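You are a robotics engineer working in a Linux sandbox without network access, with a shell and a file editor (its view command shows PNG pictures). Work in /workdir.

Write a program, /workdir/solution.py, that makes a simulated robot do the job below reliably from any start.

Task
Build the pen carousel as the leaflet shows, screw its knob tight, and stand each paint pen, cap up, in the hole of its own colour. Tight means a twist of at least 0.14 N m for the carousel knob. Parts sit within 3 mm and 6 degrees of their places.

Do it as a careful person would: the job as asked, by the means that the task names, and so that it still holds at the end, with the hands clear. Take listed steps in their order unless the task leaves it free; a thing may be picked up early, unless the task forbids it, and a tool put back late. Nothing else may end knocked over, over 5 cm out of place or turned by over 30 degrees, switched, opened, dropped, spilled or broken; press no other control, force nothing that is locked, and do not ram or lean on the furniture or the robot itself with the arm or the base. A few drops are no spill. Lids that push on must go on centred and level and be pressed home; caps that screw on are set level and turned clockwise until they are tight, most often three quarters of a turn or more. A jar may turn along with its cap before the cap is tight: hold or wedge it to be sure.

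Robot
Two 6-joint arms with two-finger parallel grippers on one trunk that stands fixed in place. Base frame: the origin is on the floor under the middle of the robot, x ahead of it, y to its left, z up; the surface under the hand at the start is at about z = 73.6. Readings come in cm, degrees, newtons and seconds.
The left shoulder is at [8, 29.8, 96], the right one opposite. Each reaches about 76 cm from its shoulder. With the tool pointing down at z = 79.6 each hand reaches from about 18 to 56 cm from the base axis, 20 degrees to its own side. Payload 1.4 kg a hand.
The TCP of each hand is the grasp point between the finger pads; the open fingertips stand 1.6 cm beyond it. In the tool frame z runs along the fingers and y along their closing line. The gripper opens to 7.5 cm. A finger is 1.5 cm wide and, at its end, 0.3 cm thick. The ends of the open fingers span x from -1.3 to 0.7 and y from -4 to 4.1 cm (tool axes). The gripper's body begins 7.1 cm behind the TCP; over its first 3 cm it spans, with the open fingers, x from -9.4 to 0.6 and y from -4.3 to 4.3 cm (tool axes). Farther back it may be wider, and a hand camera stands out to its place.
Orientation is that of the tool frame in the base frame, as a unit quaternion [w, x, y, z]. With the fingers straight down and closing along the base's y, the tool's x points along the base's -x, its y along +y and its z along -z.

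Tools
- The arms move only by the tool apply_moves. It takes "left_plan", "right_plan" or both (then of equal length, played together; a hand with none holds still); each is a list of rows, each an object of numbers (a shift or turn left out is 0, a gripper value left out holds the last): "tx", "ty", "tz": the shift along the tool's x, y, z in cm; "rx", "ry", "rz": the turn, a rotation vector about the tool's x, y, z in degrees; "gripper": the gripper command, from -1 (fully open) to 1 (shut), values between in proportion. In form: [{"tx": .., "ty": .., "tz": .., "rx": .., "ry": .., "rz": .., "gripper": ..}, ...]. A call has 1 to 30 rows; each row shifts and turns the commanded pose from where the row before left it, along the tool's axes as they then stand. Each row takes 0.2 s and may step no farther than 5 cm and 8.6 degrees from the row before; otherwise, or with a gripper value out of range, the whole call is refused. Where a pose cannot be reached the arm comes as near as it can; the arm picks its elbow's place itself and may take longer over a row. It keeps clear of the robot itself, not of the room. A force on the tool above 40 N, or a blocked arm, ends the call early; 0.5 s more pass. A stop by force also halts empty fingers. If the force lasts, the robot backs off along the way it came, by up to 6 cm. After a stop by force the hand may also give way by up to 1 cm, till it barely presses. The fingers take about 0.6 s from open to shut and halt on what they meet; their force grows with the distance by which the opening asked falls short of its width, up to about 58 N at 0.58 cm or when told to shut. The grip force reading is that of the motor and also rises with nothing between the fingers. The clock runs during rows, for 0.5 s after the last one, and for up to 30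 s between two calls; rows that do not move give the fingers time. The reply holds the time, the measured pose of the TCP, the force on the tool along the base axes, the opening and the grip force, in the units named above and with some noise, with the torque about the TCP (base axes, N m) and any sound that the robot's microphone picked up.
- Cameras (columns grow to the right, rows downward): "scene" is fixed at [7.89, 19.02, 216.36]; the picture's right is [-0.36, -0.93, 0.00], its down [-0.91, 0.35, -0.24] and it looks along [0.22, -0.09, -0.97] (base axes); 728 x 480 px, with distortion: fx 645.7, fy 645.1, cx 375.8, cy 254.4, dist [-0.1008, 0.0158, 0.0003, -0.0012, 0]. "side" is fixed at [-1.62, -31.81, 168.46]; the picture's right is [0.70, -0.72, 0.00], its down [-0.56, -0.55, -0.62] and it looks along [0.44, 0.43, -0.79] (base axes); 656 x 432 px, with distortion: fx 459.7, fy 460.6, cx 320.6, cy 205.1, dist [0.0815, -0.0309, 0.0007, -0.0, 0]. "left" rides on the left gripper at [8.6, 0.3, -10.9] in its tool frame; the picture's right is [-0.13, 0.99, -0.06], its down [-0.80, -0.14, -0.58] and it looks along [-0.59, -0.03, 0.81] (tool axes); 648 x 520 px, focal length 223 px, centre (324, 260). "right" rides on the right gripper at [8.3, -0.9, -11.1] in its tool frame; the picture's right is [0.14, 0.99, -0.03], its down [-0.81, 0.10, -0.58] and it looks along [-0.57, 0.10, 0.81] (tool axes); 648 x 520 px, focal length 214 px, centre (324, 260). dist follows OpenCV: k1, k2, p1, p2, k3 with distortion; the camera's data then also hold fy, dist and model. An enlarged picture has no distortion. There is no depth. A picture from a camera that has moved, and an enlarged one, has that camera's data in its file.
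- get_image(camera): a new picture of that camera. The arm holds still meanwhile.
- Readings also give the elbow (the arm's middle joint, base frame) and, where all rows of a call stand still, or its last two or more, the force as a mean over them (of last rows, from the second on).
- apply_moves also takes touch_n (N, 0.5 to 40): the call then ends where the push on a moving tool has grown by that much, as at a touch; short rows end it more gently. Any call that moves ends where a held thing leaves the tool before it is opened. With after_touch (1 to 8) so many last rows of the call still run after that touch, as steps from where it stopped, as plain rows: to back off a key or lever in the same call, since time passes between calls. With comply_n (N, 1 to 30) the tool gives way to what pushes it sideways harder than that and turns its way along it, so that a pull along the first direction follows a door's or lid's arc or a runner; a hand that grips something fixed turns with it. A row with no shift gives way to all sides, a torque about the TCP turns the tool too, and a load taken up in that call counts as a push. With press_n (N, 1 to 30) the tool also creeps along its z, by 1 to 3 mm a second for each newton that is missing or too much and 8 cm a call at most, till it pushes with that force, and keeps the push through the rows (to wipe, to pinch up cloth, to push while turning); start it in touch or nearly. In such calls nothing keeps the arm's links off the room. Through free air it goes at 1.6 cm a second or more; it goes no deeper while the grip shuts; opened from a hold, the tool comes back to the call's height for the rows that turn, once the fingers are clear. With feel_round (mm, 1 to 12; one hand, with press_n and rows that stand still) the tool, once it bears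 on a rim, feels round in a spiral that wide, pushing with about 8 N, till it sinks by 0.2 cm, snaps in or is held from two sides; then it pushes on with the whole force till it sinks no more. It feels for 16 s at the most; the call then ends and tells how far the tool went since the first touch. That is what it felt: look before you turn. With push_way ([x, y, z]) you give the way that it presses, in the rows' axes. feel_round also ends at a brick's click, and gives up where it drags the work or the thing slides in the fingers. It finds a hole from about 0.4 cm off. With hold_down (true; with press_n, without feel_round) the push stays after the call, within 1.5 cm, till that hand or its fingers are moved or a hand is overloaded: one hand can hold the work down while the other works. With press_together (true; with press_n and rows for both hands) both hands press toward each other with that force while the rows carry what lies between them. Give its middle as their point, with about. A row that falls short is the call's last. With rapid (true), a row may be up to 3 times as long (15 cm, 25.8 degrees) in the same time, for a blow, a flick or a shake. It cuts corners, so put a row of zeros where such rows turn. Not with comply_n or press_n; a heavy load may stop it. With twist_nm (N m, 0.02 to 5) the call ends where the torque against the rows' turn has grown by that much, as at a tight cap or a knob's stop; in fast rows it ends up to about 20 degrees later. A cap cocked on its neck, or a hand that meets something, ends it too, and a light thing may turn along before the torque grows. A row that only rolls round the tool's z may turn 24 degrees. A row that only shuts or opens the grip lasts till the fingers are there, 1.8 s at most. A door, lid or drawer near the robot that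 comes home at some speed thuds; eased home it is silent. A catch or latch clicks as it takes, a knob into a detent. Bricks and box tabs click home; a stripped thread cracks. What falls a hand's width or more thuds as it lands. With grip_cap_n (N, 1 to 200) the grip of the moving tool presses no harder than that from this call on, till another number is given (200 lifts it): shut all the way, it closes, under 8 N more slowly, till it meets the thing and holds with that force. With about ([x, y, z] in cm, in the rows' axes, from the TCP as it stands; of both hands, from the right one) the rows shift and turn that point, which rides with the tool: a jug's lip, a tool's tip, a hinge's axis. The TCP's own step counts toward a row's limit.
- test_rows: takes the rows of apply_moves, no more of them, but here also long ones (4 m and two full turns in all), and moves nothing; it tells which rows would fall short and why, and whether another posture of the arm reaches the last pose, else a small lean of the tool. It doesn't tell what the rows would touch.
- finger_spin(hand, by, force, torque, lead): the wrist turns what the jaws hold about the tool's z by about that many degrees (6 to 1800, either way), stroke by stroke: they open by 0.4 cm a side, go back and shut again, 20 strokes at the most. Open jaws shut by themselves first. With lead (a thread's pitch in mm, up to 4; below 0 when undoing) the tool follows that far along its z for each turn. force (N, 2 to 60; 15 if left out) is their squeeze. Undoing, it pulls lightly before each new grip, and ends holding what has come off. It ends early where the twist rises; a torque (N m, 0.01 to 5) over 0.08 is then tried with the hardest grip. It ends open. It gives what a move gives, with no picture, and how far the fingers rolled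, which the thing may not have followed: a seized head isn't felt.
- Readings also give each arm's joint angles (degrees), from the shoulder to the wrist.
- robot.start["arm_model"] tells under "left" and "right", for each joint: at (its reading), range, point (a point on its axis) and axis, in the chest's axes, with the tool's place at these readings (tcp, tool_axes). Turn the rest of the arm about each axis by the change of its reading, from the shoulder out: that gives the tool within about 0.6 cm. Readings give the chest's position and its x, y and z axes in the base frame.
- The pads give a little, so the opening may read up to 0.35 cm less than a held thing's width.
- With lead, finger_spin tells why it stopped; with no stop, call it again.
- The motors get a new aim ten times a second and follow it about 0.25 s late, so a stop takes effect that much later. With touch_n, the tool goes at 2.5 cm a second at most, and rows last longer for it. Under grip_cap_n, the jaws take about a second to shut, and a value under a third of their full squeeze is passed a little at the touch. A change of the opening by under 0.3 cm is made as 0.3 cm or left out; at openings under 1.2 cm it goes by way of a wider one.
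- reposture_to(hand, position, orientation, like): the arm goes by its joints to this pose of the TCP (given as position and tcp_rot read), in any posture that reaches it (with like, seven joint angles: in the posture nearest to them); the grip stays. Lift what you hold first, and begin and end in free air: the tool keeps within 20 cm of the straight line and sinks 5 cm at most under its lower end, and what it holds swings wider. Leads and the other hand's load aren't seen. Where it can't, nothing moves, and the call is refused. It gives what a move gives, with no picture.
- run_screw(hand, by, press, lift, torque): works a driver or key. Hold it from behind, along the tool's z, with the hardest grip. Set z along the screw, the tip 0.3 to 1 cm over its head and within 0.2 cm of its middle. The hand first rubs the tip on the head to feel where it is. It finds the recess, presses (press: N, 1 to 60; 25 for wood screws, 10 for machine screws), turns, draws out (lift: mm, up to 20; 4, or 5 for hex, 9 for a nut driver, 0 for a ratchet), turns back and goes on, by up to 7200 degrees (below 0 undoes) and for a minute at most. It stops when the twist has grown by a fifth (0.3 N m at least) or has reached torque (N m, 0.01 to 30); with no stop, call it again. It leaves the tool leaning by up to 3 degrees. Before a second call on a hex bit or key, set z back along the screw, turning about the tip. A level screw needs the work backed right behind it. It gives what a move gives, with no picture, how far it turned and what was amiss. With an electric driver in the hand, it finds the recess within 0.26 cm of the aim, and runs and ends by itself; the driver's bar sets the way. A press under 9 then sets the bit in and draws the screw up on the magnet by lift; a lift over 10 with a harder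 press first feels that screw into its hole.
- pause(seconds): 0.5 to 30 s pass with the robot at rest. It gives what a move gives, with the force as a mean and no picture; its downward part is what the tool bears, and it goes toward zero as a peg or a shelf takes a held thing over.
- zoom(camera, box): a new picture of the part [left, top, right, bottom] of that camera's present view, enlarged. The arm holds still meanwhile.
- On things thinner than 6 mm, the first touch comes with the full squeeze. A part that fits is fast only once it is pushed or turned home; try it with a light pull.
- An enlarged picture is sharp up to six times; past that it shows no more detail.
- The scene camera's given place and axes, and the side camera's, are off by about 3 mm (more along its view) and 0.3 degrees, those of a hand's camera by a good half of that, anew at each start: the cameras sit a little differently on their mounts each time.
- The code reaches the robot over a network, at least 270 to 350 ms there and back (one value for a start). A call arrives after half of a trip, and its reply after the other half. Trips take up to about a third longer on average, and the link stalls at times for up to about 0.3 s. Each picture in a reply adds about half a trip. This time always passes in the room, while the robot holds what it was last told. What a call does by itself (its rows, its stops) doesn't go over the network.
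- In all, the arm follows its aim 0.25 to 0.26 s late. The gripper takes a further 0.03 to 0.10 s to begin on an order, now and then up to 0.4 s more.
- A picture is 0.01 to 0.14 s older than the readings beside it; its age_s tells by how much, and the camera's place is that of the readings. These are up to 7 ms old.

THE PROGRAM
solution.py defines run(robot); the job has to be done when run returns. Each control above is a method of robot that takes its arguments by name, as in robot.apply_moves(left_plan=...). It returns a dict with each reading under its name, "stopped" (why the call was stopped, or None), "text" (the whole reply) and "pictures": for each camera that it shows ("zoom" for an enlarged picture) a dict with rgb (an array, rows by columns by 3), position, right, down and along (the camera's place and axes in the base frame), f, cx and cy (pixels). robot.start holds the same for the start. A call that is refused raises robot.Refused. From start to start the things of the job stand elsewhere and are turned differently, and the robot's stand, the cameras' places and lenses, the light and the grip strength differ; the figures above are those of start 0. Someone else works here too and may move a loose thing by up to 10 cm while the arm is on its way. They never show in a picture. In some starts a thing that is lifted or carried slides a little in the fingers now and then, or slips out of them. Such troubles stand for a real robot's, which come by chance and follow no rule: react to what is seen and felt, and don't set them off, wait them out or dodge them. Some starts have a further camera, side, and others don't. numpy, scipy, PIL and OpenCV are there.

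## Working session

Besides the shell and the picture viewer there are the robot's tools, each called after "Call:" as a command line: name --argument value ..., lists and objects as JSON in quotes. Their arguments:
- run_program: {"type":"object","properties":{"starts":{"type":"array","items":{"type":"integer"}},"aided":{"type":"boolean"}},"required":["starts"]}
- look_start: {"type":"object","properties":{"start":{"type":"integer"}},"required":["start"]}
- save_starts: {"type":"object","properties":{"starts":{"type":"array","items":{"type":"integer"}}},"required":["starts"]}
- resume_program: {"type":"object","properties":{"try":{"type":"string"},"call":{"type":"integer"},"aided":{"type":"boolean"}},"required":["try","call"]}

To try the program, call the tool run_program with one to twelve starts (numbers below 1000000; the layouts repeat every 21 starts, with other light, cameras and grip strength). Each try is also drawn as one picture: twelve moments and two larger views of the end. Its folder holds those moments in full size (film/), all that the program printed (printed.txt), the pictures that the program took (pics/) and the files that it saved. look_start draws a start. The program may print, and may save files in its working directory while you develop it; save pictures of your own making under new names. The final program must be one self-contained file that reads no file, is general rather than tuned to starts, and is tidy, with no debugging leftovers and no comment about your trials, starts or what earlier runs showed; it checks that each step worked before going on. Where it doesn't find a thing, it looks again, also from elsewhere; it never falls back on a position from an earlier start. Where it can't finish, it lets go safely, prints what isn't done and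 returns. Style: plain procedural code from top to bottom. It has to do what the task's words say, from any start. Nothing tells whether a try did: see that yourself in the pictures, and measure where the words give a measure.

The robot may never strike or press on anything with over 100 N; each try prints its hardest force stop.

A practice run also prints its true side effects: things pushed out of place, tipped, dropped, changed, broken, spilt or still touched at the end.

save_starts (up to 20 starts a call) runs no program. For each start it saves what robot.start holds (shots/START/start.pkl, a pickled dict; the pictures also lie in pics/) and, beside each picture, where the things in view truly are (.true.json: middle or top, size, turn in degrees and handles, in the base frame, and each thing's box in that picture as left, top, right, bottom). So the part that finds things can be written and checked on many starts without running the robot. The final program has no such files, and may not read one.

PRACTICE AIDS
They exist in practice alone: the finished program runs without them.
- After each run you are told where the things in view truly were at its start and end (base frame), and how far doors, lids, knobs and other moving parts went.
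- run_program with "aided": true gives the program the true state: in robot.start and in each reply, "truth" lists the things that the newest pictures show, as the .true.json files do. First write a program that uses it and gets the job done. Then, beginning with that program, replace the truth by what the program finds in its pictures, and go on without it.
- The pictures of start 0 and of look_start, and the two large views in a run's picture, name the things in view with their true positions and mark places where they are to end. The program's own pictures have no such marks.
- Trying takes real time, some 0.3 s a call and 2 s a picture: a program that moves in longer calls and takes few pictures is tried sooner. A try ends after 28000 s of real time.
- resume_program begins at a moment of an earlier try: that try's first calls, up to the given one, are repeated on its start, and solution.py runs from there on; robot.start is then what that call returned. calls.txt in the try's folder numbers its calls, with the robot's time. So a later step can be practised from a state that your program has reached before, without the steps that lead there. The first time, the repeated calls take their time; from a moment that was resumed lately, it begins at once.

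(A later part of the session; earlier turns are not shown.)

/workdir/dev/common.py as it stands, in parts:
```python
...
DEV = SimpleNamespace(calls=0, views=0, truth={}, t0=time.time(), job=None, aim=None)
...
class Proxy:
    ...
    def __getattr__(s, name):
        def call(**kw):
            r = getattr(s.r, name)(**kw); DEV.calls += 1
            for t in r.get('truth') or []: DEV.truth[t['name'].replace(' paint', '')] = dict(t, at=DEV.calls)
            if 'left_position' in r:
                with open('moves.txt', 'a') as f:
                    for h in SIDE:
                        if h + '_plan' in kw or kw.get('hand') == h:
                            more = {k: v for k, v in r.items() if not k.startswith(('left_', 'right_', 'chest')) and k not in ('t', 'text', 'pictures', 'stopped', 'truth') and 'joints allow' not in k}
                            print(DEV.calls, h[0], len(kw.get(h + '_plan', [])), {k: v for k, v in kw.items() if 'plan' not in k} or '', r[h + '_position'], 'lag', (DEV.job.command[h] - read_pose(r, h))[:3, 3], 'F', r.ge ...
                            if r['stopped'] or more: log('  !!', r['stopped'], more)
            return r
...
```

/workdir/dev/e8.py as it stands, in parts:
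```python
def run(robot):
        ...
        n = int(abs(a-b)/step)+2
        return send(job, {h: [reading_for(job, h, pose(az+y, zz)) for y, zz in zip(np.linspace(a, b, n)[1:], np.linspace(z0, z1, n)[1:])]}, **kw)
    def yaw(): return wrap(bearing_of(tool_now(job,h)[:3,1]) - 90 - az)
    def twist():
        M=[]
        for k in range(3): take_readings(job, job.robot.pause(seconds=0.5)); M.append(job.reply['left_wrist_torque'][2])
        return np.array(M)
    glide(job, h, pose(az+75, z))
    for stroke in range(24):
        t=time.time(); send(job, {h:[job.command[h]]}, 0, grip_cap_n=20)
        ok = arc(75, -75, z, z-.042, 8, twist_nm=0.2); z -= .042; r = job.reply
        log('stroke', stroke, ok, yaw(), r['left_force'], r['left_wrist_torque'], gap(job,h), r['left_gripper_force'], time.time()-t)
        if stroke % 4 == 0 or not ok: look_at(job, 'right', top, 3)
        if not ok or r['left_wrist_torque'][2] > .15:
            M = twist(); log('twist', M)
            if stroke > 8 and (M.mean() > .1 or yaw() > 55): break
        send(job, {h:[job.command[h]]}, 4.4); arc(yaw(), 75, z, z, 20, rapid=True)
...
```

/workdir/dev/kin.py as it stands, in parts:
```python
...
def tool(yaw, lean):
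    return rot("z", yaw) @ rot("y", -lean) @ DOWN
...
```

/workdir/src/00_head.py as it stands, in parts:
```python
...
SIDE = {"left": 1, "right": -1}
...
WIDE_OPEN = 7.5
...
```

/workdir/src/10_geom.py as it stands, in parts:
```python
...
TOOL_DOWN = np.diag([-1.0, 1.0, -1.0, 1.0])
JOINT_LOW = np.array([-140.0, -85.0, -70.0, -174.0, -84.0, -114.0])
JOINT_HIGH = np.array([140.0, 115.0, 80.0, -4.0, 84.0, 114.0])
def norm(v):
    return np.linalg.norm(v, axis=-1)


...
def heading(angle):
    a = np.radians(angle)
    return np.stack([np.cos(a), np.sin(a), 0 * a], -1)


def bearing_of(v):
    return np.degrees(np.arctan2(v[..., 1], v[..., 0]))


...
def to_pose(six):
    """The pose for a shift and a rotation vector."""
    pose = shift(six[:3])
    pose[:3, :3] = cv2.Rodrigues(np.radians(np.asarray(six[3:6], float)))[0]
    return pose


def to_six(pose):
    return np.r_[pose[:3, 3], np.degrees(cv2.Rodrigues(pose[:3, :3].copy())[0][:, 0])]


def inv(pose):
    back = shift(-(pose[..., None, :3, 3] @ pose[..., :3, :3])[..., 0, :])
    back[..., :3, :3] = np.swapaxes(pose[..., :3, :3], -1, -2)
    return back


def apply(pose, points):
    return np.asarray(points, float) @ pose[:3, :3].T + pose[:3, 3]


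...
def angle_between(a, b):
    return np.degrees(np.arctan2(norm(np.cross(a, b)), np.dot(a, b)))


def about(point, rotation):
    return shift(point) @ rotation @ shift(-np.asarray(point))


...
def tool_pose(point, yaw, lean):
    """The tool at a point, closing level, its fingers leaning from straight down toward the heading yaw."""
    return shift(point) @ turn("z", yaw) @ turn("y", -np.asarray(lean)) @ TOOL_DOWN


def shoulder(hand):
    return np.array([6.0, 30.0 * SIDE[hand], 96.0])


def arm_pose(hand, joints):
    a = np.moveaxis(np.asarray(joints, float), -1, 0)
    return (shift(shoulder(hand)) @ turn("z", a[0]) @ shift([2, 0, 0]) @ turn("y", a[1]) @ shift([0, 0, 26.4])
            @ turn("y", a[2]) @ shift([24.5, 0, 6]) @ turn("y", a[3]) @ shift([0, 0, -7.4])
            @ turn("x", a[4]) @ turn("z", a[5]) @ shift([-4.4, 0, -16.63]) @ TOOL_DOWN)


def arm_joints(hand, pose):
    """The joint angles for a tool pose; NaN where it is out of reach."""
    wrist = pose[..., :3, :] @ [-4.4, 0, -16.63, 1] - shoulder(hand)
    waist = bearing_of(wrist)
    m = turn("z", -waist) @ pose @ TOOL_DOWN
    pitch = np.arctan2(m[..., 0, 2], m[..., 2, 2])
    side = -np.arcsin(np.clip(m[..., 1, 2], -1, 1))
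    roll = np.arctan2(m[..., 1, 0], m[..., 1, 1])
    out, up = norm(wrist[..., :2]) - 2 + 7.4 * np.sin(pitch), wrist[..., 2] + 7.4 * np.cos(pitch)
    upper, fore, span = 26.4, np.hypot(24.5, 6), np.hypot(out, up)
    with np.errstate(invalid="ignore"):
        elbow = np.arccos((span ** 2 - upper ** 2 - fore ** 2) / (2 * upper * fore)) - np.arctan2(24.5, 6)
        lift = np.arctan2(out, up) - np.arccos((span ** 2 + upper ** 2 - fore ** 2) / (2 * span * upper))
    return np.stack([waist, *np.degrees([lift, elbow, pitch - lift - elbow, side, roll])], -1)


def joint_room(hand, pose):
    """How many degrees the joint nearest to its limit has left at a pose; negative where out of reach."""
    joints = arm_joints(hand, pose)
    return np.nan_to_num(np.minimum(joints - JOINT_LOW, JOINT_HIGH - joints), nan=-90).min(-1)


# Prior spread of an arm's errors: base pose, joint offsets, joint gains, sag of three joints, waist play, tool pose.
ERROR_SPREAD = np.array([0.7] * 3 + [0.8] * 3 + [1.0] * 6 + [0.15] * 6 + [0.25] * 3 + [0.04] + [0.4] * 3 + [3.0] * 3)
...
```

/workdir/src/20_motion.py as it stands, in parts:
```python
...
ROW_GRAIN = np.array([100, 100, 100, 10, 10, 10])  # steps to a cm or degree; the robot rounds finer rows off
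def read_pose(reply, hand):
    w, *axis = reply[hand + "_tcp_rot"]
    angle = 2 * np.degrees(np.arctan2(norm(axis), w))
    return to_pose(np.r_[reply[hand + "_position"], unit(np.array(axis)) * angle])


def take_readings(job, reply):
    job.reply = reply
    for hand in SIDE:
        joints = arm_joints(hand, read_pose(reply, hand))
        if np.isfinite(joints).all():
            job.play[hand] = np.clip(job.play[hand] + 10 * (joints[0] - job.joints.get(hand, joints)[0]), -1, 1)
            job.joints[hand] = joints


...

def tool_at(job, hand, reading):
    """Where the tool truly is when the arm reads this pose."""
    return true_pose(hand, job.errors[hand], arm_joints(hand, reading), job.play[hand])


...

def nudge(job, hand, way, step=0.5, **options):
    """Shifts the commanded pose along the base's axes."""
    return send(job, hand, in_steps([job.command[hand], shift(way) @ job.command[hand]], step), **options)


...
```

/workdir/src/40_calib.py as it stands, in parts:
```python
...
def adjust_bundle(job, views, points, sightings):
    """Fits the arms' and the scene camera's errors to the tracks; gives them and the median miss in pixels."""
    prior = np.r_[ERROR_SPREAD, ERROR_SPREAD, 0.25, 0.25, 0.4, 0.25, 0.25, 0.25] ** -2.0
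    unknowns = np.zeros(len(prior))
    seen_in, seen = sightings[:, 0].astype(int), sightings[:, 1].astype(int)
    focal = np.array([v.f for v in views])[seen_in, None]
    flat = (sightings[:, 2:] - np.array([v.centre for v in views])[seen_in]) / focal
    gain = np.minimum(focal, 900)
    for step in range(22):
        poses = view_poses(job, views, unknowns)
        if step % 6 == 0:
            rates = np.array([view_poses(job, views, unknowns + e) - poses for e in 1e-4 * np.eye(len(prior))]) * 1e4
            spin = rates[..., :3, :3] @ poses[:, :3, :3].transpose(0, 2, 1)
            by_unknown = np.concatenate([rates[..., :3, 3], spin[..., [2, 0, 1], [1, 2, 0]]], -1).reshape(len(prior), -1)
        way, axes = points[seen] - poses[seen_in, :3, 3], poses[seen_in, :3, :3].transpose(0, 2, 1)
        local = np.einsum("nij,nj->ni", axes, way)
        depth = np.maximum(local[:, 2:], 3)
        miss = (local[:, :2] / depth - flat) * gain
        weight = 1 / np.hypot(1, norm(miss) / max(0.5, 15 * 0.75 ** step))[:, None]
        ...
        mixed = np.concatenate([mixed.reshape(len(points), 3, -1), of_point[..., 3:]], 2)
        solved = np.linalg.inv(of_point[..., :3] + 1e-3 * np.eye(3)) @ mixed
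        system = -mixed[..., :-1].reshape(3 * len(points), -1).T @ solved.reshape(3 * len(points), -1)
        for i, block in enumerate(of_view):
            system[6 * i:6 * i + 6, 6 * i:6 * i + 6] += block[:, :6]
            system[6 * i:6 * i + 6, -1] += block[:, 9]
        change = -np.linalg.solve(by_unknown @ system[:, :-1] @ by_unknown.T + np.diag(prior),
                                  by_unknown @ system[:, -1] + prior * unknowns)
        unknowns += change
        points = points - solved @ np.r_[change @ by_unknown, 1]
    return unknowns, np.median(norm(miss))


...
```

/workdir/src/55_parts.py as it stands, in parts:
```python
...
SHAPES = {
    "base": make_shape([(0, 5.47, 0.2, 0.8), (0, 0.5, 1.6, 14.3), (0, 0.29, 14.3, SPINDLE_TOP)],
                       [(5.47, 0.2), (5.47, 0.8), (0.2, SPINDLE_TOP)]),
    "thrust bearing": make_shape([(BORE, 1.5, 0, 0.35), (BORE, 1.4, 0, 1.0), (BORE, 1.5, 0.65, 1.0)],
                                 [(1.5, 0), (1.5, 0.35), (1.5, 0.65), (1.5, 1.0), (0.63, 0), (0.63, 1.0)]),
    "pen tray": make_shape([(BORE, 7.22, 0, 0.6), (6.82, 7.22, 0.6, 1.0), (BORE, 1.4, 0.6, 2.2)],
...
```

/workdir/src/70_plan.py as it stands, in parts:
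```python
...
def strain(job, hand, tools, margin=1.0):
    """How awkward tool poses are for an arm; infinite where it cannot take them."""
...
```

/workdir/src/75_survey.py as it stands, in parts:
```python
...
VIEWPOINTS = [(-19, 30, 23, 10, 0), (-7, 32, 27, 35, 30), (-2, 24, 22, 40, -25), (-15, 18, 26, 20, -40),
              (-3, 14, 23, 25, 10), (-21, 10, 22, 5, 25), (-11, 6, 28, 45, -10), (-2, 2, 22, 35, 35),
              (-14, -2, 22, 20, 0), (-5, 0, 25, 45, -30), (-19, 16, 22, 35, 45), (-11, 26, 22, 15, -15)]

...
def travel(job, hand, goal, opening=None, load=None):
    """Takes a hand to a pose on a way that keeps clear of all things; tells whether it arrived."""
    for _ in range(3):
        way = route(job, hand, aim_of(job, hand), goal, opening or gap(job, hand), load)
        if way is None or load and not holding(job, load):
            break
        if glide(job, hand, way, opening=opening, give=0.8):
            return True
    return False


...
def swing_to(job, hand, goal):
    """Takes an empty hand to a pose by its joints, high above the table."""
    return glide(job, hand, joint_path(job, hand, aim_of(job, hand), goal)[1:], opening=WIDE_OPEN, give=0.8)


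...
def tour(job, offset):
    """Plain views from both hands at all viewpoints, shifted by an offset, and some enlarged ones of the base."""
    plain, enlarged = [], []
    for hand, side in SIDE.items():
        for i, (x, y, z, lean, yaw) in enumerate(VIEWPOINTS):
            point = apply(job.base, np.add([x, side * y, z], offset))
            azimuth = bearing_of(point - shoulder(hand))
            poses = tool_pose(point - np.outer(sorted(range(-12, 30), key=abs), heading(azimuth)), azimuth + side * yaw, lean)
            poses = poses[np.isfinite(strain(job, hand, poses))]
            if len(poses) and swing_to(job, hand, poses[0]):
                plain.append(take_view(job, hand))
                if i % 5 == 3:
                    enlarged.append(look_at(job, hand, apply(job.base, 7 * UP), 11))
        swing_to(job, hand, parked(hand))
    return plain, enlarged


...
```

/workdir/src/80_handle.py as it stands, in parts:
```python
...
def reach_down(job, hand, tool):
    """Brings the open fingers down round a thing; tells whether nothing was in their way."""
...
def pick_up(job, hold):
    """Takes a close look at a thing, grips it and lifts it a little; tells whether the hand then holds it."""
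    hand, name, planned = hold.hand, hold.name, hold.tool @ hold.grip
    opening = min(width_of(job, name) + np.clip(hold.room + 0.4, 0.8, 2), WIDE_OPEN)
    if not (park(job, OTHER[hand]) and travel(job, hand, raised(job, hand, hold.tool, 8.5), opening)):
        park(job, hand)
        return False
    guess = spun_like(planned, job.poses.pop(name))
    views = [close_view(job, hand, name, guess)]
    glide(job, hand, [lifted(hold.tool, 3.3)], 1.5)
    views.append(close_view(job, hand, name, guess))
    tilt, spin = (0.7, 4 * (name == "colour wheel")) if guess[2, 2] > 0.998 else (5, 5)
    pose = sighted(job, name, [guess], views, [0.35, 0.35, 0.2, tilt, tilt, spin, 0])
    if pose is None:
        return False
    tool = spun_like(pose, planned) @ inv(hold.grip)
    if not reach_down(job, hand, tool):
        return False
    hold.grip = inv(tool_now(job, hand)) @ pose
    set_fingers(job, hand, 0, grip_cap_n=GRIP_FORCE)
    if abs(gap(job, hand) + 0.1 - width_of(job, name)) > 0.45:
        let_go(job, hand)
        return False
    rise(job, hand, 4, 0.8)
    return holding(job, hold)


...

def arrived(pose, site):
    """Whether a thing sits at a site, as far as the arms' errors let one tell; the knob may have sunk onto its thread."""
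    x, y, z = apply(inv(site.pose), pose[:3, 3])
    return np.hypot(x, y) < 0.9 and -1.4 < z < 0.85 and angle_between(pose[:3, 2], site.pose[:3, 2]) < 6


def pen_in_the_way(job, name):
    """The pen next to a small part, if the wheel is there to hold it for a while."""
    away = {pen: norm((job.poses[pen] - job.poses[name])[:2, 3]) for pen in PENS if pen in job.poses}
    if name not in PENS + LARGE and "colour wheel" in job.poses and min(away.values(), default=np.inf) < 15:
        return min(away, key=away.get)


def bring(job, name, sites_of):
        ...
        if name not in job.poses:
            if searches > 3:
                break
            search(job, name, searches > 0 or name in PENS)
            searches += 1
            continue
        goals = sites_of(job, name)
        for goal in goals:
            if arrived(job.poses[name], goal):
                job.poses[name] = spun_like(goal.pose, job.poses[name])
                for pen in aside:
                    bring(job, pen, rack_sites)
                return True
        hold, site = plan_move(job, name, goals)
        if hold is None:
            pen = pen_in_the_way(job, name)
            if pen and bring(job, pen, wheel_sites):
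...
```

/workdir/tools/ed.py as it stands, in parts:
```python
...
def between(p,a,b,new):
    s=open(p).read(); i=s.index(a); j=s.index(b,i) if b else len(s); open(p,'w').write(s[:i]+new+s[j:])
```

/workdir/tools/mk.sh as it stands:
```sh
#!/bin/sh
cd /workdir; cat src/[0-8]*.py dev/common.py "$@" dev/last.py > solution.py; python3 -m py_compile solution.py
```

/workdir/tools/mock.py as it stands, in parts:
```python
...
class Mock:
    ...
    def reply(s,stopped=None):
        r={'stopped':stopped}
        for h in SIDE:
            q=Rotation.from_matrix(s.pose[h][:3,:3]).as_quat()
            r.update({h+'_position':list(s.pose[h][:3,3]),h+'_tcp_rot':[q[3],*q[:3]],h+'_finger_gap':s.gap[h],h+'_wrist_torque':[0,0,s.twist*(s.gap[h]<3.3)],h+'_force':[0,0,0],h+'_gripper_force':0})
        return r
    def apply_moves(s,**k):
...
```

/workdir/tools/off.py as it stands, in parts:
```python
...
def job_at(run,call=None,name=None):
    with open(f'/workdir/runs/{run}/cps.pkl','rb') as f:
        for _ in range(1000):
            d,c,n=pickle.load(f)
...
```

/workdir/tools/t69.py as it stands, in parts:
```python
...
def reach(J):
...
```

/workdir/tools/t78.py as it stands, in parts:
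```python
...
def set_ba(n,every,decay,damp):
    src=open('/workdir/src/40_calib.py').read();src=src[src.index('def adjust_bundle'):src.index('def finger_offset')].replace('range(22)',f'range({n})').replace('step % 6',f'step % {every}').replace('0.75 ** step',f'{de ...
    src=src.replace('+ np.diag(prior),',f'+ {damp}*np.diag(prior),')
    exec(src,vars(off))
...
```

```bash
cd /workdir && cp -r src src_024 && cat tools/ed.py && python - <<'E'
import sys; sys.path.insert(0,'tools')
def sub(f,a,b):
    s=open('src/'+f).read(); assert s.count(a)==1,(f,a,s.count(a)); open('src/'+f,'w').write(s.replace(a,b))
s=open('src/10_geom.py').read()
s=s[:s.index("# Prior spread")]+'''# How far an arm's errors spread: shift and turn of its base, the joints' offsets, their gains, the sag of three joints,
# the waist's play, and shift and turn of the tool.
ERROR_SPREAD = np.r_[0.5, 0.4, 0.5, 0.4, 0.8, 0.8, 0.8, 0.5, 0.5, 3, 2, 2, [0.15] * 6, [0.25] * 3, 0.04, [0.3] * 6]


def true_pose(hand, errors, joints, play):
    """Where the tool truly is at these joint readings; play (-1 to 1) tells which way the waist last turned."""
    joints = np.asarray(joints, float)
    upper, fore, wrist = np.radians(np.moveaxis(np.cumsum(joints[..., 1:4], -1), -1, 0))
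    on_wrist = -12 * np.sin(wrist)
    on_elbow = on_wrist + 34 * np.cos(fore) + 8 * np.sin(fore)
    load = np.stack([on_elbow / 50 + np.sin(upper), on_elbow / 50, on_wrist / 12], -1)
    bent = joints * ([1, 1, 1, 1, 0.992, 1] + errors[12:18] / 50) + errors[6:12]
    bent[..., 1:4] += (errors[18:21] + [0.3, 0.1, 0.3]) * load
    bent[..., 0] -= (errors[21] + 0.1) * play
    # The base's error makes up for the wrist's offset. It acts through the joints, so it fades as the arm stretches.
    base = about(shoulder(hand), to_pose(np.r_[errors[0] + 0.42 * errors[9], errors[1:6]] / 1000))
    change = 1000 * (arm_joints(hand, base @ arm_pose(hand, joints)) - joints)
    bent += change / np.maximum(abs(change).max(-1, keepdims=True) / 8, 1)
    return arm_pose(hand, bent) @ to_pose(errors[22:])
'''
open('src/10_geom.py','w').write(s)
sub('10_geom.py','-85.0, -70.0','-85.0, -62.0')
sub('40_calib.py','range(22)','range(24)');sub('40_calib.py','step % 6 == 0','step % 2 == 0')
sub('40_calib.py','''        unknowns += change
''','''        change *= 1 if step < 14 else 0.5
        unknowns += change
''')
sub('75_survey.py','''(-5, 0, 25, 45, -30), (-19, 16, 22, 35, 45), (-11, 26, 22, 15, -15)]''','''(-5, 0, 25, 45, -30), (20, 0, 23, 35, -45), (20, 0, 23, 35, 45),
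              (-19, 16, 22, 35, 45), (-11, 26, 22, 15, -15)]''')
sub('75_survey.py','i % 5 == 3','i in (3, 8)')
E
cd tools; export OPENBLAS_NUM_THREADS=1; cat t11.py; cat > t80.py <<'E'
from off import *
import os
for r in sorted(os.listdir('/workdir/runs')):
    if r[:3] not in('023','024'): continue
    job=job_at(r,name='survey');job.errors={h:0*ERROR_SPREAD for h in SIDE};o=[]
    for hand,side in SIDE.items():
        for x,y,z,lean,yaw in VIEWPOINTS[10:12]:
            point = apply(job.base, np.add([x, side * y, z], 0));azimuth = bearing_of(point - shoulder(hand))
            poses = tool_pose(point - np.outer(sorted(range(-12, 30), key=abs), heading(azimuth)), azimuth + side * yaw, lean)
            p = poses[np.isfinite(strain(job, hand, poses))][0];o+=[apply(inv(job.base),p[:3,3])[:2].round().astype(int),arm_joints(hand,p)[[0,2,3,5]].round().astype(int)]
    print(r[-2:],*o)
E
python t80.py
```

```text
def sub(p, old, new):
    s=open(p).read(); assert s.count(old)==1,(p,s.count(old),old); open(p,'w').write(s.replace(old,new))
def between(p,a,b,new):
    s=open(p).read(); i=s.index(a); j=s.index(b,i) if b else len(s); open(p,'w').write(s[:i]+new+s[j:])
from off import *
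J=pickle.load(open('jobs.pkl','rb'));O=pickle.load(open('pens.pkl','rb'))
def parked_(hand): return tool_pose(shoulder(hand)+24*heading(85*SIDE[hand])+6*UP,85*SIDE[hand],12)
def getjob(i):
    job=J[i];_,P,seen,T=O[i];job.play={'left':0,'right':0};job.setbacks=0
    m=norm((PEN_TINTS-PEN_TINTS.mean(0))[:,None]-(seen-seen.mean(0)))**2;job.poses.update(zip(PENS,P[linear_sum_assignment(m)[1]]));return job
def lean_of(g): return round(np.degrees(np.arctan2(-g[0,2],-g[2,2])))
if __name__=='__main__':
  for i in ([int(a)+21 for a in sys.argv[2:]] or J):
    job=getjob(i);t=time.process_time();at={h:parked(h) for h in SIDE};out=[];last=[None];L=[]
    def go(n,f):
        aside=[]
        for k in range(5):
            G=f(job,n);m,site=plan_move(job,n,G)
            if m is None:
                p=min(PENS,key=lambda p:norm((job.poses[p]-job.poses[n])[:2,3]));out.append(n+' NOPLAN '+p)
                if n in PENS: return
                go(p,wheel_sites);aside.append(p);continue
            h=m.hand;put=best_holds(job,h,n,site,m.grip[None])[0];home=any(site is g for g in G);w=width_of(job,n);bad=''
            if last[0] and last[0]!=h:
                if route(job,last[0],at[last[0]],parked(last[0]),7.5,None) is None: bad+=' NOPARK'
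                at[last[0]]=parked(last[0])
            if route(job,h,at[h],lifted(m.tool,7),w+1.6,None) is None: bad+=' NOGO'
            if route(job,h,lifted(m.tool,4),lifted(put.tool,site.clear),w,m) is None: bad+=' NOCARRY'
            at[h]=lifted(put.tool,put.early+5);last[0]=h;L.append(f'{h[0]}{lean_of(m.grip)}')
            if bad or m.cost+put.cost>float(sys.argv[1]) or not home: out.append(f'{n[:7]} {h[0]}{lean_of(m.grip)} c{m.cost:.1f}+{put.cost:.1f} rm{m.room:.1f}/{put.room:.1f} e{put.early:.1f} J5 {arm_joints(h,m.tool)[4]:.0f}/{arm_joints(h,put.tool)[4]:.0f}'+bad+('' if home else f' VIA{site.pose[:3,3].round()}{site.pose[:3,2].round(1)}'))
            job.poses[n]=site.pose@turn('z',i*77.)
            if home: break
        for p in aside: go(p,rack_sites)
    for n in list(SEATS)+PENS:
        go(n,home_sites)
        if n=='knob': h,S=best_stroke(job);L.append(f'[{h[0]}{len(S)*10-10}@{angle_between(S[0,:3,2],-UP):.0f}]');job.poses[n]=job.base@shift(job.scale*SEATS[n]*UP)
    print(i%21,round(time.process_time()-t,1),' '.join(L),'\n    '*bool(out)+' | '.join(out),flush=True)
64 [8 8] [-16 -54 -21 -44] [8 8] [-25 -54 -21  44] [ 2 -5] [ 25 -57 -20  44] [ 2 -5] [ 35 -57 -20 -44]
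65 [20  0] [  5 -58 -19 -44] [20  0] [ -5 -58 -19  44] [ -1 -16] [ 43 -56 -20  44] [ -1 -16] [ 53 -56 -20 -44]
66 [13  2] [ -2 -55 -21 -44] [13  2] [-12 -55 -21  44] [ -3 -14] [ 36 -49 -23  44] [ -3 -14] [ 46 -49 -23 -44]
69 [9 7] [-17 -54 -21 -44] [9 7] [-27 -54 -21  44] [ 4 -6] [ 25 -58 -19  44] [ 4 -6] [ 34 -58 -19 -44]
70 [14  2] [ -2 -50 -20 -44] [14  2] [-12 -50 -20  44] [ -3 -12] [ 38 -52 -19  44] [ -3 -12] [ 48 -52 -19 -44]
74 [6 8] [-20 -55 -20 -44] [6 8] [-30 -55 -20  44] [ 4 -6] [ 21 -49 -23  44] [ 4 -6] [ 31 -49 -23 -44]
75 [5 5] [-19 -52 -20 -44] [5 5] [-29 -52 -20  44] [ 5 -9] [ 22 -49 -21  44] [ 5 -9] [ 32 -49 -21 -44]
76 [4 4] [-17 -56 -20 -44] [4 4] [-27 -56 -20  44] [  5 -11] [ 23 -58 -19  44] [  5 -11] [ 32 -58 -19 -44]
78 [5 3] [-18 -51 -22 -44] [5 3] [-28 -51 -22  44] [  7 -10] [ 23 -57 -19  44] [  7 -10] [ 33 -57 -19 -44]
80 [6 6] [-20 -56 -20 -44] [6 6] [-30 -56 -20  44] [ 6 -7] [ 22 -54 -21  44] [ 6 -7] [ 31 -54 -21 -44]
63 [9 2] [-16 -53 -21 -44] [9 2] [-26 -53 -21  44] [  7 -11] [ 27 -53 -21  44] [  7 -11] [ 36 -53 -21 -44]
67 [6 4] [-12 -57 -20 -44] [6 4] [-21 -57 -20  44] [ -1 -12] [ 26 -50 -24  44] [ -1 -12] [ 36 -50 -24 -44]
68 [1 7] [-25 -52 -22 -44] [1 7] [-35 -52 -22  44] [ 8 -7] [ 15 -53 -21  44] [ 8 -7] [ 25 -53 -21 -44]
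71 [8 5] [-22 -54 -21 -44] [8 5] [-32 -54 -21  44] [ 9 -6] [ 22 -53 -21  44] [ 9 -6] [ 32 -53 -21 -44]
72 [6 4] [-20 -58 -18 -44] [6 4] [-29 -58 -18  44] [  6 -10] [ 22 -51 -21  44] [  6 -10] [ 32 -51 -21 -44]
73 [10  2] [-12 -52 -21 -44] [10  2] [-22 -52 -21  44] [  4 -13] [ 30 -52 -21  44] [  4 -13] [ 39 -52 -21 -44]
77 [5 5] [-22 -57 -18 -44] [5 5] [-32 -57 -18  44] [ 7 -8] [ 20 -56 -19  44] [ 7 -8] [ 30 -56 -19 -44]Traceback (most recent call last):
  File "/workdir/tools/t80.py", line 10, in <module>
    p = poses[np.isfinite(strain(job, hand, poses))][0];o+=[apply(inv(job.base),p[:3,3])[:2].round().astype(int),arm_joints(hand,p)[[0,2,3,5]].round().astype(int)]
        ~~~~~~~~~~~~~~~~~~~~~~~~~~~~~~~~~~~~~~~~~~~~^^^
IndexError: index 0 is out of bounds for axis 0 with size 0
```

```bash
cd /workdir && python - <<'E'
import sys; sys.path.insert(0,'tools')
from ed import *
g='src/10_geom.py'
sub(g,'"""The joint angles for a tool pose; NaN where it is out of reach."""','"""The joint angles for a tool pose; where it is out of reach, those of the arm stretched toward it."""')
between(g,'    with np.errstate(invalid="ignore"):','    return np.stack([waist,','''    elbow = np.arccos(np.clip((span ** 2 - upper ** 2 - fore ** 2) / (2 * upper * fore), -1, 1)) - np.arctan2(24.5, 6)
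    lift = np.arctan2(out, up) - np.arccos(np.clip((span ** 2 + upper ** 2 - fore ** 2) / (2 * span * upper), -1, 1))
''')
sub(g,'np.nan_to_num(np.minimum(joints - JOINT_LOW, JOINT_HIGH - joints), nan=-90).min(-1)','np.minimum(joints - JOINT_LOW, JOINT_HIGH - joints).min(-1)')
m='src/20_motion.py'
sub(m,'''        if np.isfinite(joints).all():
            job.play[hand] = np.clip(job.play[hand] + 10 * (joints[0] - job.joints.get(hand, joints)[0]), -1, 1)
            job.joints[hand] = joints
''','''        job.play[hand] = np.clip(job.play[hand] + 10 * (joints[0] - job.joints.get(hand, joints)[0]), -1, 1)
        job.joints[hand] = joints
''')
between(m,'def tool_at(','def nudge(','''def tool_error(job, hand, reading):
    """How the tool truly sits against a pose that the arm reads."""
    joints = np.maximum(arm_joints(hand, reading), JOINT_LOW)
    return inv(arm_pose(hand, joints)) @ true_pose(hand, job.errors[hand], joints, job.play[hand])


def reading_for(job, hand, pose):
    """The pose that the arm reads when its tool truly is at this one."""
    reading = pose
    for _ in range(4):
        reading = pose @ inv(tool_error(job, hand, reading))
    return reading


def aim_of(job, hand):
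    """The true pose that the tool has last been sent to."""
    return job.command[hand] @ tool_error(job, hand, job.command[hand])


def in_steps(poses, step):
    """The way through some poses, without the first, in straight steps of at most that length."""
    steps = []
    for start, end in zip(poses, poses[1:]):
        change = to_six(inv(start) @ end)
        count = int(max(norm(change[:3]) / step, norm(change[3:]) / min(8, 6 * step))) + 1
        steps += [start @ to_pose(change * (i + 1) / count) for i in range(count)]
    return np.array(steps)


def command_after_stop(reply, hand, line):
    """The commanded pose after a move that ended early: the measured one, or the nearest one on the move's line."""
    reached = read_pose(reply, hand)
    if "now the measured one" in reply["text"]:
        return reached
    poses = in_steps([line[0], *line], 0.1)
    return poses[norm(norm((poses - reached) * [10, 10, 10, 1])).argmin()]


def send(job, hand, readings, opening=None, **options):
    """Runs a hand through a list of commanded poses; tells whether it got to the end."""
    for first in range(0, len(readings), 30):
        rows, line = [], [job.command[hand]]
        for pose in readings[first:first + 30]:
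            change = np.round(to_six(inv(line[-1]) @ pose) * ROW_GRAIN) / ROW_GRAIN
            line.append(line[-1] @ to_pose(change))
            rows.append(dict(zip(("tx", "ty", "tz", "rx", "ry", "rz"), change.tolist())))
            if opening is not None:
                rows[-1]["gripper"] = float(np.clip(1 - 2 * opening / WIDE_OPEN, -1, 1))
        try:
            take_readings(job, job.robot.apply_moves(**{hand + "_plan": rows}, **options))
        except job.robot.Refused:
            return False
        ended_early = job.reply["stopped"] or "out of reach" in job.reply["text"]
        job.command[hand] = command_after_stop(job.reply, hand, line) if ended_early else line[-1]
        if norm(job.command[hand][:3, 3] - job.reply[hand + "_position"]) > 3:
            job.command[hand], ended_early = read_pose(job.reply, hand), True
        if ended_early:
            return False
    return True


def joint_path(job, hand, start, end):
    """Poses along the way between two on which all joints turn evenly."""
    a, b = arm_joints(hand, reading_for(job, hand, np.array([start, end])))
    strides = np.diff(arm_pose(hand, np.linspace(a, b, 9)), axis=0)
    count = int(8 * max(norm(strides[:, :3, 3]).max() / 2.7, norm(strides[:, :3, :3]).max() / 0.11)) + 2
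    return true_pose(hand, job.errors[hand], np.linspace(a, b, count), job.play[hand])


def glide(job, hand, poses, step=3.0, **options):
    """Moves the tool in straight lines through true poses; tells whether it got to the end."""
    return send(job, hand, in_steps([job.command[hand], *reading_for(job, hand, np.array(poses))], step), **options)


''')
s='src/75_survey.py'
sub(s,'way, opening=opening, give=0.8)','way, opening=opening)')
sub(s,'opening=WIDE_OPEN, give=0.8)','opening=WIDE_OPEN)')
sub(s,'range(-12, 30)','range(-12, 45)')
sub(s,'(20, 0, 23, 35, -45), (20, 0, 23, 35, 45)','(18, 0, 23, 35, -45), (18, 0, 23, 35, 45)')
h='src/80_handle.py'
between(h,'def arrived(','def pen_in_the_way','''def arrived(job, name, site):
    """Whether a thing sits at a site, as far as the arms' errors let one tell; the knob may have sunk onto its thread."""
    pose = job.poses[name]
    x, y, z = apply(inv(site.pose), pose[:3, 3])
    centred = np.hypot(x, y) < min(SHAPES[name].radius + 0.6, 2)
    return centred and -1.4 < z < 0.85 and angle_between(pose[:3, 2], site.pose[:3, 2]) < 6


''')
sub(h,'arrived(job.poses[name], goal)','arrived(job, name, goal)')
sub(h,'''    if not reach_down(job, hand, tool):
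        return False
''','''    if not reach_down(job, hand, tool):
        if job.setbacks % 2 == 0:
            job.poses[name] = pose
        return False
''')
sub('dev/common.py','apply(tool_at(DEV.job, h, read_pose(r, h)), DEV.aim[1])','apply(read_pose(r, h) @ tool_error(DEV.job, h, read_pose(r, h)), DEV.aim[1])')
E
grep -n "isfinite\|tool_at\|nan" src/*.py | cut -c1-170; cat tools/mock.py
```

```text
src/60_find.py:66:    return np.where(in_picture(view, pixels)[..., None], to_tints(sample(view.rgb, pixels), view.ground), np.nan)
src/60_find.py:72:    return (np.nansum(np.clip(misses - 0.3, 0, 1), 0) + 0.1) / (np.isfinite(misses).sum(0) + 0.3)
src/60_find.py:293:    seen = np.nanmedian([tints(view, painted) for view in views], (0, 2))
src/60_find.py:339:    band = np.clip(np.nan_to_num(steps), -0.5, 0.5).mean(0) @ [0.7, 0.3]
src/70_plan.py:66:    return column[np.cumprod(np.isfinite(strain(job, hand, column[1:], 0.3))).sum()]
src/70_plan.py:80:            if np.isfinite(across).all() and np.isfinite(strain(job, hand, across[1:], 0.2)).all():
src/75_survey.py:58:            poses = poses[np.isfinite(strain(job, hand, poses))]
src/85_knob.py:9:    poses = poses[:np.cumprod(np.isfinite(strain(job, hand, poses) + strain(job, hand, lifted(poses, 3)))).sum()]
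src/85_knob.py:27:        fine = np.isfinite(strain(job, hand, lifted(tools, -1), 1.5) + strain(job, hand, lifted(tools, 3), 1.5))
# crash test: replays a recorded survey, then fakes the rest. usage: mock.py RUN fuzz seed
from off import *
run_,fuzz,seed=sys.argv[1],float(sys.argv[2]),int(sys.argv[3]); rng=np.random.default_rng(seed)
V=views_of(run_); J=job_at(run_,name='survey'); start=pickle.load(open('/workdir/shots/0/start.pkl','rb')) if 0 else None
lens=J.lenses; n_survey=max(i for i,v in enumerate(V[:45]) if v.camera=='right' and v.f<1.05*lens['right']['f'] and v.tag<70)+1
class Mock:
    class Refused(Exception): pass
    def __init__(s):
        s.pose={h:camera_pose(lens[h])@inv(J.mount[h]) for h in SIDE}; s.gap=dict.fromkeys(SIDE,7.5); s.width=0; s.i=0; s.calls=0; s.twist=0
        s.start=dict(s.reply(),pictures=lens)
    def reply(s,stopped=None):
        r={'stopped':stopped}
        for h in SIDE:
            q=Rotation.from_matrix(s.pose[h][:3,:3]).as_quat()
            r.update({h+'_position':list(s.pose[h][:3,3]),h+'_tcp_rot':[q[3],*q[:3]],h+'_finger_gap':s.gap[h],h+'_wrist_torque':[0,0,s.twist*(s.gap[h]<3.3)],h+'_force':[0,0,0],h+'_gripper_force':0})
        return r
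    def apply_moves(s,**k):
        s.calls+=1; assert s.calls<6000
        for h in SIDE:
            rows=k.get(h+'_plan')
            if rows is None: continue
            assert 1<=len(rows)<=30
            for r in rows:
                six=np.array([r[a] for a in('tx','ty','tz','rx','ry','rz')]); assert np.isfinite(six).all() and norm(six[:3])<=5 and norm(six[3:])<=8.6,six
                s.pose[h]=s.pose[h]@to_pose(six)
                if 'gripper' in r: s.gap[h]=s.width-0.1 if r['gripper']==1 else (1-r['gripper'])*3.75
                if rng.uniform()<fuzz/300 and s.gap[h]<s.width: s.gap[h]=0; print('   slip'); return s.reply('slip')
                if rng.uniform()<fuzz/20 and 'touch_n' in k: return s.reply('force')
        if 'twist_nm' in k: s.twist+=0.02
        return s.reply()
    def picture(s,camera,zoom):
        for _ in range(200):
            v=V[s.i%n_survey]; s.i+=1
            if v.camera==camera and (camera=='scene' or (v.f>1.001*lens[camera]['f'])==zoom): break
        P=J.mount['scene'] if camera=='scene' else (arm_pose(camera,v.joints) if REAL[0] else s.pose[camera])@J.mount[camera]
        return dict(rgb=v.rgb,f=v.f,cx=v.centre[0]+.5,cy=v.centre[1]+.5,position=P[:3,3],right=P[:3,0],down=P[:3,1],along=P[:3,2])
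    def get_image(s,camera): return {'pictures':{camera:s.picture(camera,False)}}
    def zoom(s,camera,box):
        H,W=lens[camera]['rgb'].shape[:2]; assert 0<=box[0]<box[2]<=W and 0<=box[1]<box[3]<=H,box
        return {'pictures':{'zoom':s.picture(camera,True)}}
REAL=[True]; R=Mock(); _locate,_survey,_pick,_search,_bring=locate,survey,pick_up,search,bring; HOME={}
def locate(shape,guesses,scale,views,spread):
    fit=_locate(shape,guesses,scale,views,spread) if REAL[0] or rng.uniform()<0.1 else None
    return fit if REAL[0] else SimpleNamespace(pose=guesses[0],found=np.array([0.1 if rng.uniform()<fuzz/8 else .8]*len(views)),length=10,scale=scale)
def survey(job): r=_survey(job); REAL[0]=False; HOME.update(job.poses); print('survey',r,len(job.poses),flush=True); return r
def pick_up(job,hold): R.width=width_of(job,hold.name); return _pick(job,hold)
def search(job,name,thorough):
    print('   search',name,thorough,flush=True); _search(job,name,thorough); job.poses[name]=HOME[name]
def bring(job,name,f): r=_bring(job,name,f); (r and job.setbacks==1) or print(name,r,job.setbacks,flush=True); return r
import off
for n in "locate survey pick_up search bring".split(): setattr(off,n,globals()[n])
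run(R); print('calls',R.calls,'cpu',time.process_time())
```

```bash
cd /workdir && ls && wc -l src/*.py && cat tools/mock.py && cat tools/mk.sh && cat tools/ev.sh
```

```text
__pycache__
dev
pics
runs
shots
solution.py
src
src_024
start0
tools
v
   23 src/00_head.py
  156 src/10_geom.py
  133 src/20_motion.py
   59 src/25_gripper.py
  124 src/30_pictures.py
  161 src/40_calib.py
  160 src/50_shapes.py
   58 src/55_parts.py
  358 src/60_find.py
  204 src/70_plan.py
  141 src/75_survey.py
  235 src/80_handle.py
   85 src/85_knob.py
   39 src/88_run.py
 1936 total
# crash test: replays a recorded survey, then fakes the rest. usage: mock.py RUN fuzz seed
from off import *
run_,fuzz,seed=sys.argv[1],float(sys.argv[2]),int(sys.argv[3]); rng=np.random.default_rng(seed)
V=views_of(run_); J=job_at(run_,name='survey'); start=pickle.load(open('/workdir/shots/0/start.pkl','rb')) if 0 else None
lens=J.lenses; n_survey=max(i for i,v in enumerate(V[:45]) if v.camera=='right' and v.f<1.05*lens['right']['f'] and v.tag<70)+1
class Mock:
    class Refused(Exception): pass
    def __init__(s):
        s.pose={h:camera_pose(lens[h])@inv(J.mount[h]) for h in SIDE}; s.gap=dict.fromkeys(SIDE,7.5); s.width=0; s.i=0; s.calls=0; s.twist=0
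        s.start=dict(s.reply(),pictures=lens)
    def reply(s,stopped=None):
        r={'stopped':stopped}
        for h in SIDE:
            q=Rotation.from_matrix(s.pose[h][:3,:3]).as_quat()
            r.update({h+'_position':list(s.pose[h][:3,3]),h+'_tcp_rot':[q[3],*q[:3]],h+'_finger_gap':s.gap[h],h+'_wrist_torque':[0,0,s.twist*(s.gap[h]<3.3)],h+'_force':[0,0,0],h+'_gripper_force':0})
        return r
    def apply_moves(s,**k):
        s.calls+=1; assert s.calls<6000
        for h in SIDE:
            rows=k.get(h+'_plan')
            if rows is None: continue
            assert 1<=len(rows)<=30
            for r in rows:
                six=np.array([r[a] for a in('tx','ty','tz','rx','ry','rz')]); assert np.isfinite(six).all() and norm(six[:3])<=5 and norm(six[3:])<=8.6,six
                s.pose[h]=s.pose[h]@to_pose(six)
                if 'gripper' in r: s.gap[h]=s.width-0.1 if r['gripper']==1 else (1-r['gripper'])*3.75
                if rng.uniform()<fuzz/300 and s.gap[h]<s.width: s.gap[h]=0; print('   slip'); return s.reply('slip')
                if rng.uniform()<fuzz/20 and 'touch_n' in k: return s.reply('force')
        if 'twist_nm' in k: s.twist+=0.02
        return s.reply()
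    def picture(s,camera,zoom):
        for _ in range(200):
            v=V[s.i%n_survey]; s.i+=1
            if v.camera==camera and (camera=='scene' or (v.f>1.001*lens[camera]['f'])==zoom): break
        P=J.mount['scene'] if camera=='scene' else (arm_pose(camera,v.joints) if REAL[0] else s.pose[camera])@J.mount[camera]
        return dict(rgb=v.rgb,f=v.f,cx=v.centre[0]+.5,cy=v.centre[1]+.5,position=P[:3,3],right=P[:3,0],down=P[:3,1],along=P[:3,2])
    def get_image(s,camera): return {'pictures':{camera:s.picture(camera,False)}}
    def zoom(s,camera,box):
        H,W=lens[camera]['rgb'].shape[:2]; assert 0<=box[0]<box[2]<=W and 0<=box[1]<box[3]<=H,box
        return {'pictures':{'zoom':s.picture(camera,True)}}
REAL=[True]; R=Mock(); _locate,_survey,_pick,_search,_bring=locate,survey,pick_up,search,bring; HOME={}
def locate(shape,guesses,scale,views,spread):
    fit=_locate(shape,guesses,scale,views,spread) if REAL[0] or rng.uniform()<0.1 else None
    return fit if REAL[0] else SimpleNamespace(pose=guesses[0],found=np.array([0.1 if rng.uniform()<fuzz/8 else .8]*len(views)),length=10,scale=scale)
def survey(job): r=_survey(job); REAL[0]=False; HOME.update(job.poses); print('survey',r,len(job.poses),flush=True); return r
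def pick_up(job,hold): R.width=width_of(job,hold.name); return _pick(job,hold)
def search(job,name,thorough):
    print('   search',name,thorough,flush=True); _search(job,name,thorough); job.poses[name]=HOME[name]
def bring(job,name,f): r=_bring(job,name,f); (r and job.setbacks==1) or print(name,r,job.setbacks,flush=True); return r
import off
for n in "locate survey pick_up search bring".split(): setattr(off,n,globals()[n])
run(R); print('calls',R.calls,'cpu',time.process_time())
#!/bin/sh
cd /workdir; cat src/[0-8]*.py dev/common.py "$@" dev/last.py > solution.py; python3 -m py_compile solution.py
#!/bin/bash
# notable events of runs
for r in "$@"; do echo "== $r"; /workdir/tools/lg.sh $r 150 | sed 's/; the commanded pose.*//' | awk '/BRING/{b=$4" "$5} /CRASH|Error|FAILED|MISSED|DROP|STUCK|UNSEEN|NO |SEARCH|twist|tight|BLOCKED|left the tool|END|survey False|blocked|tries [2-9]/{print b": "$0}'; done
```

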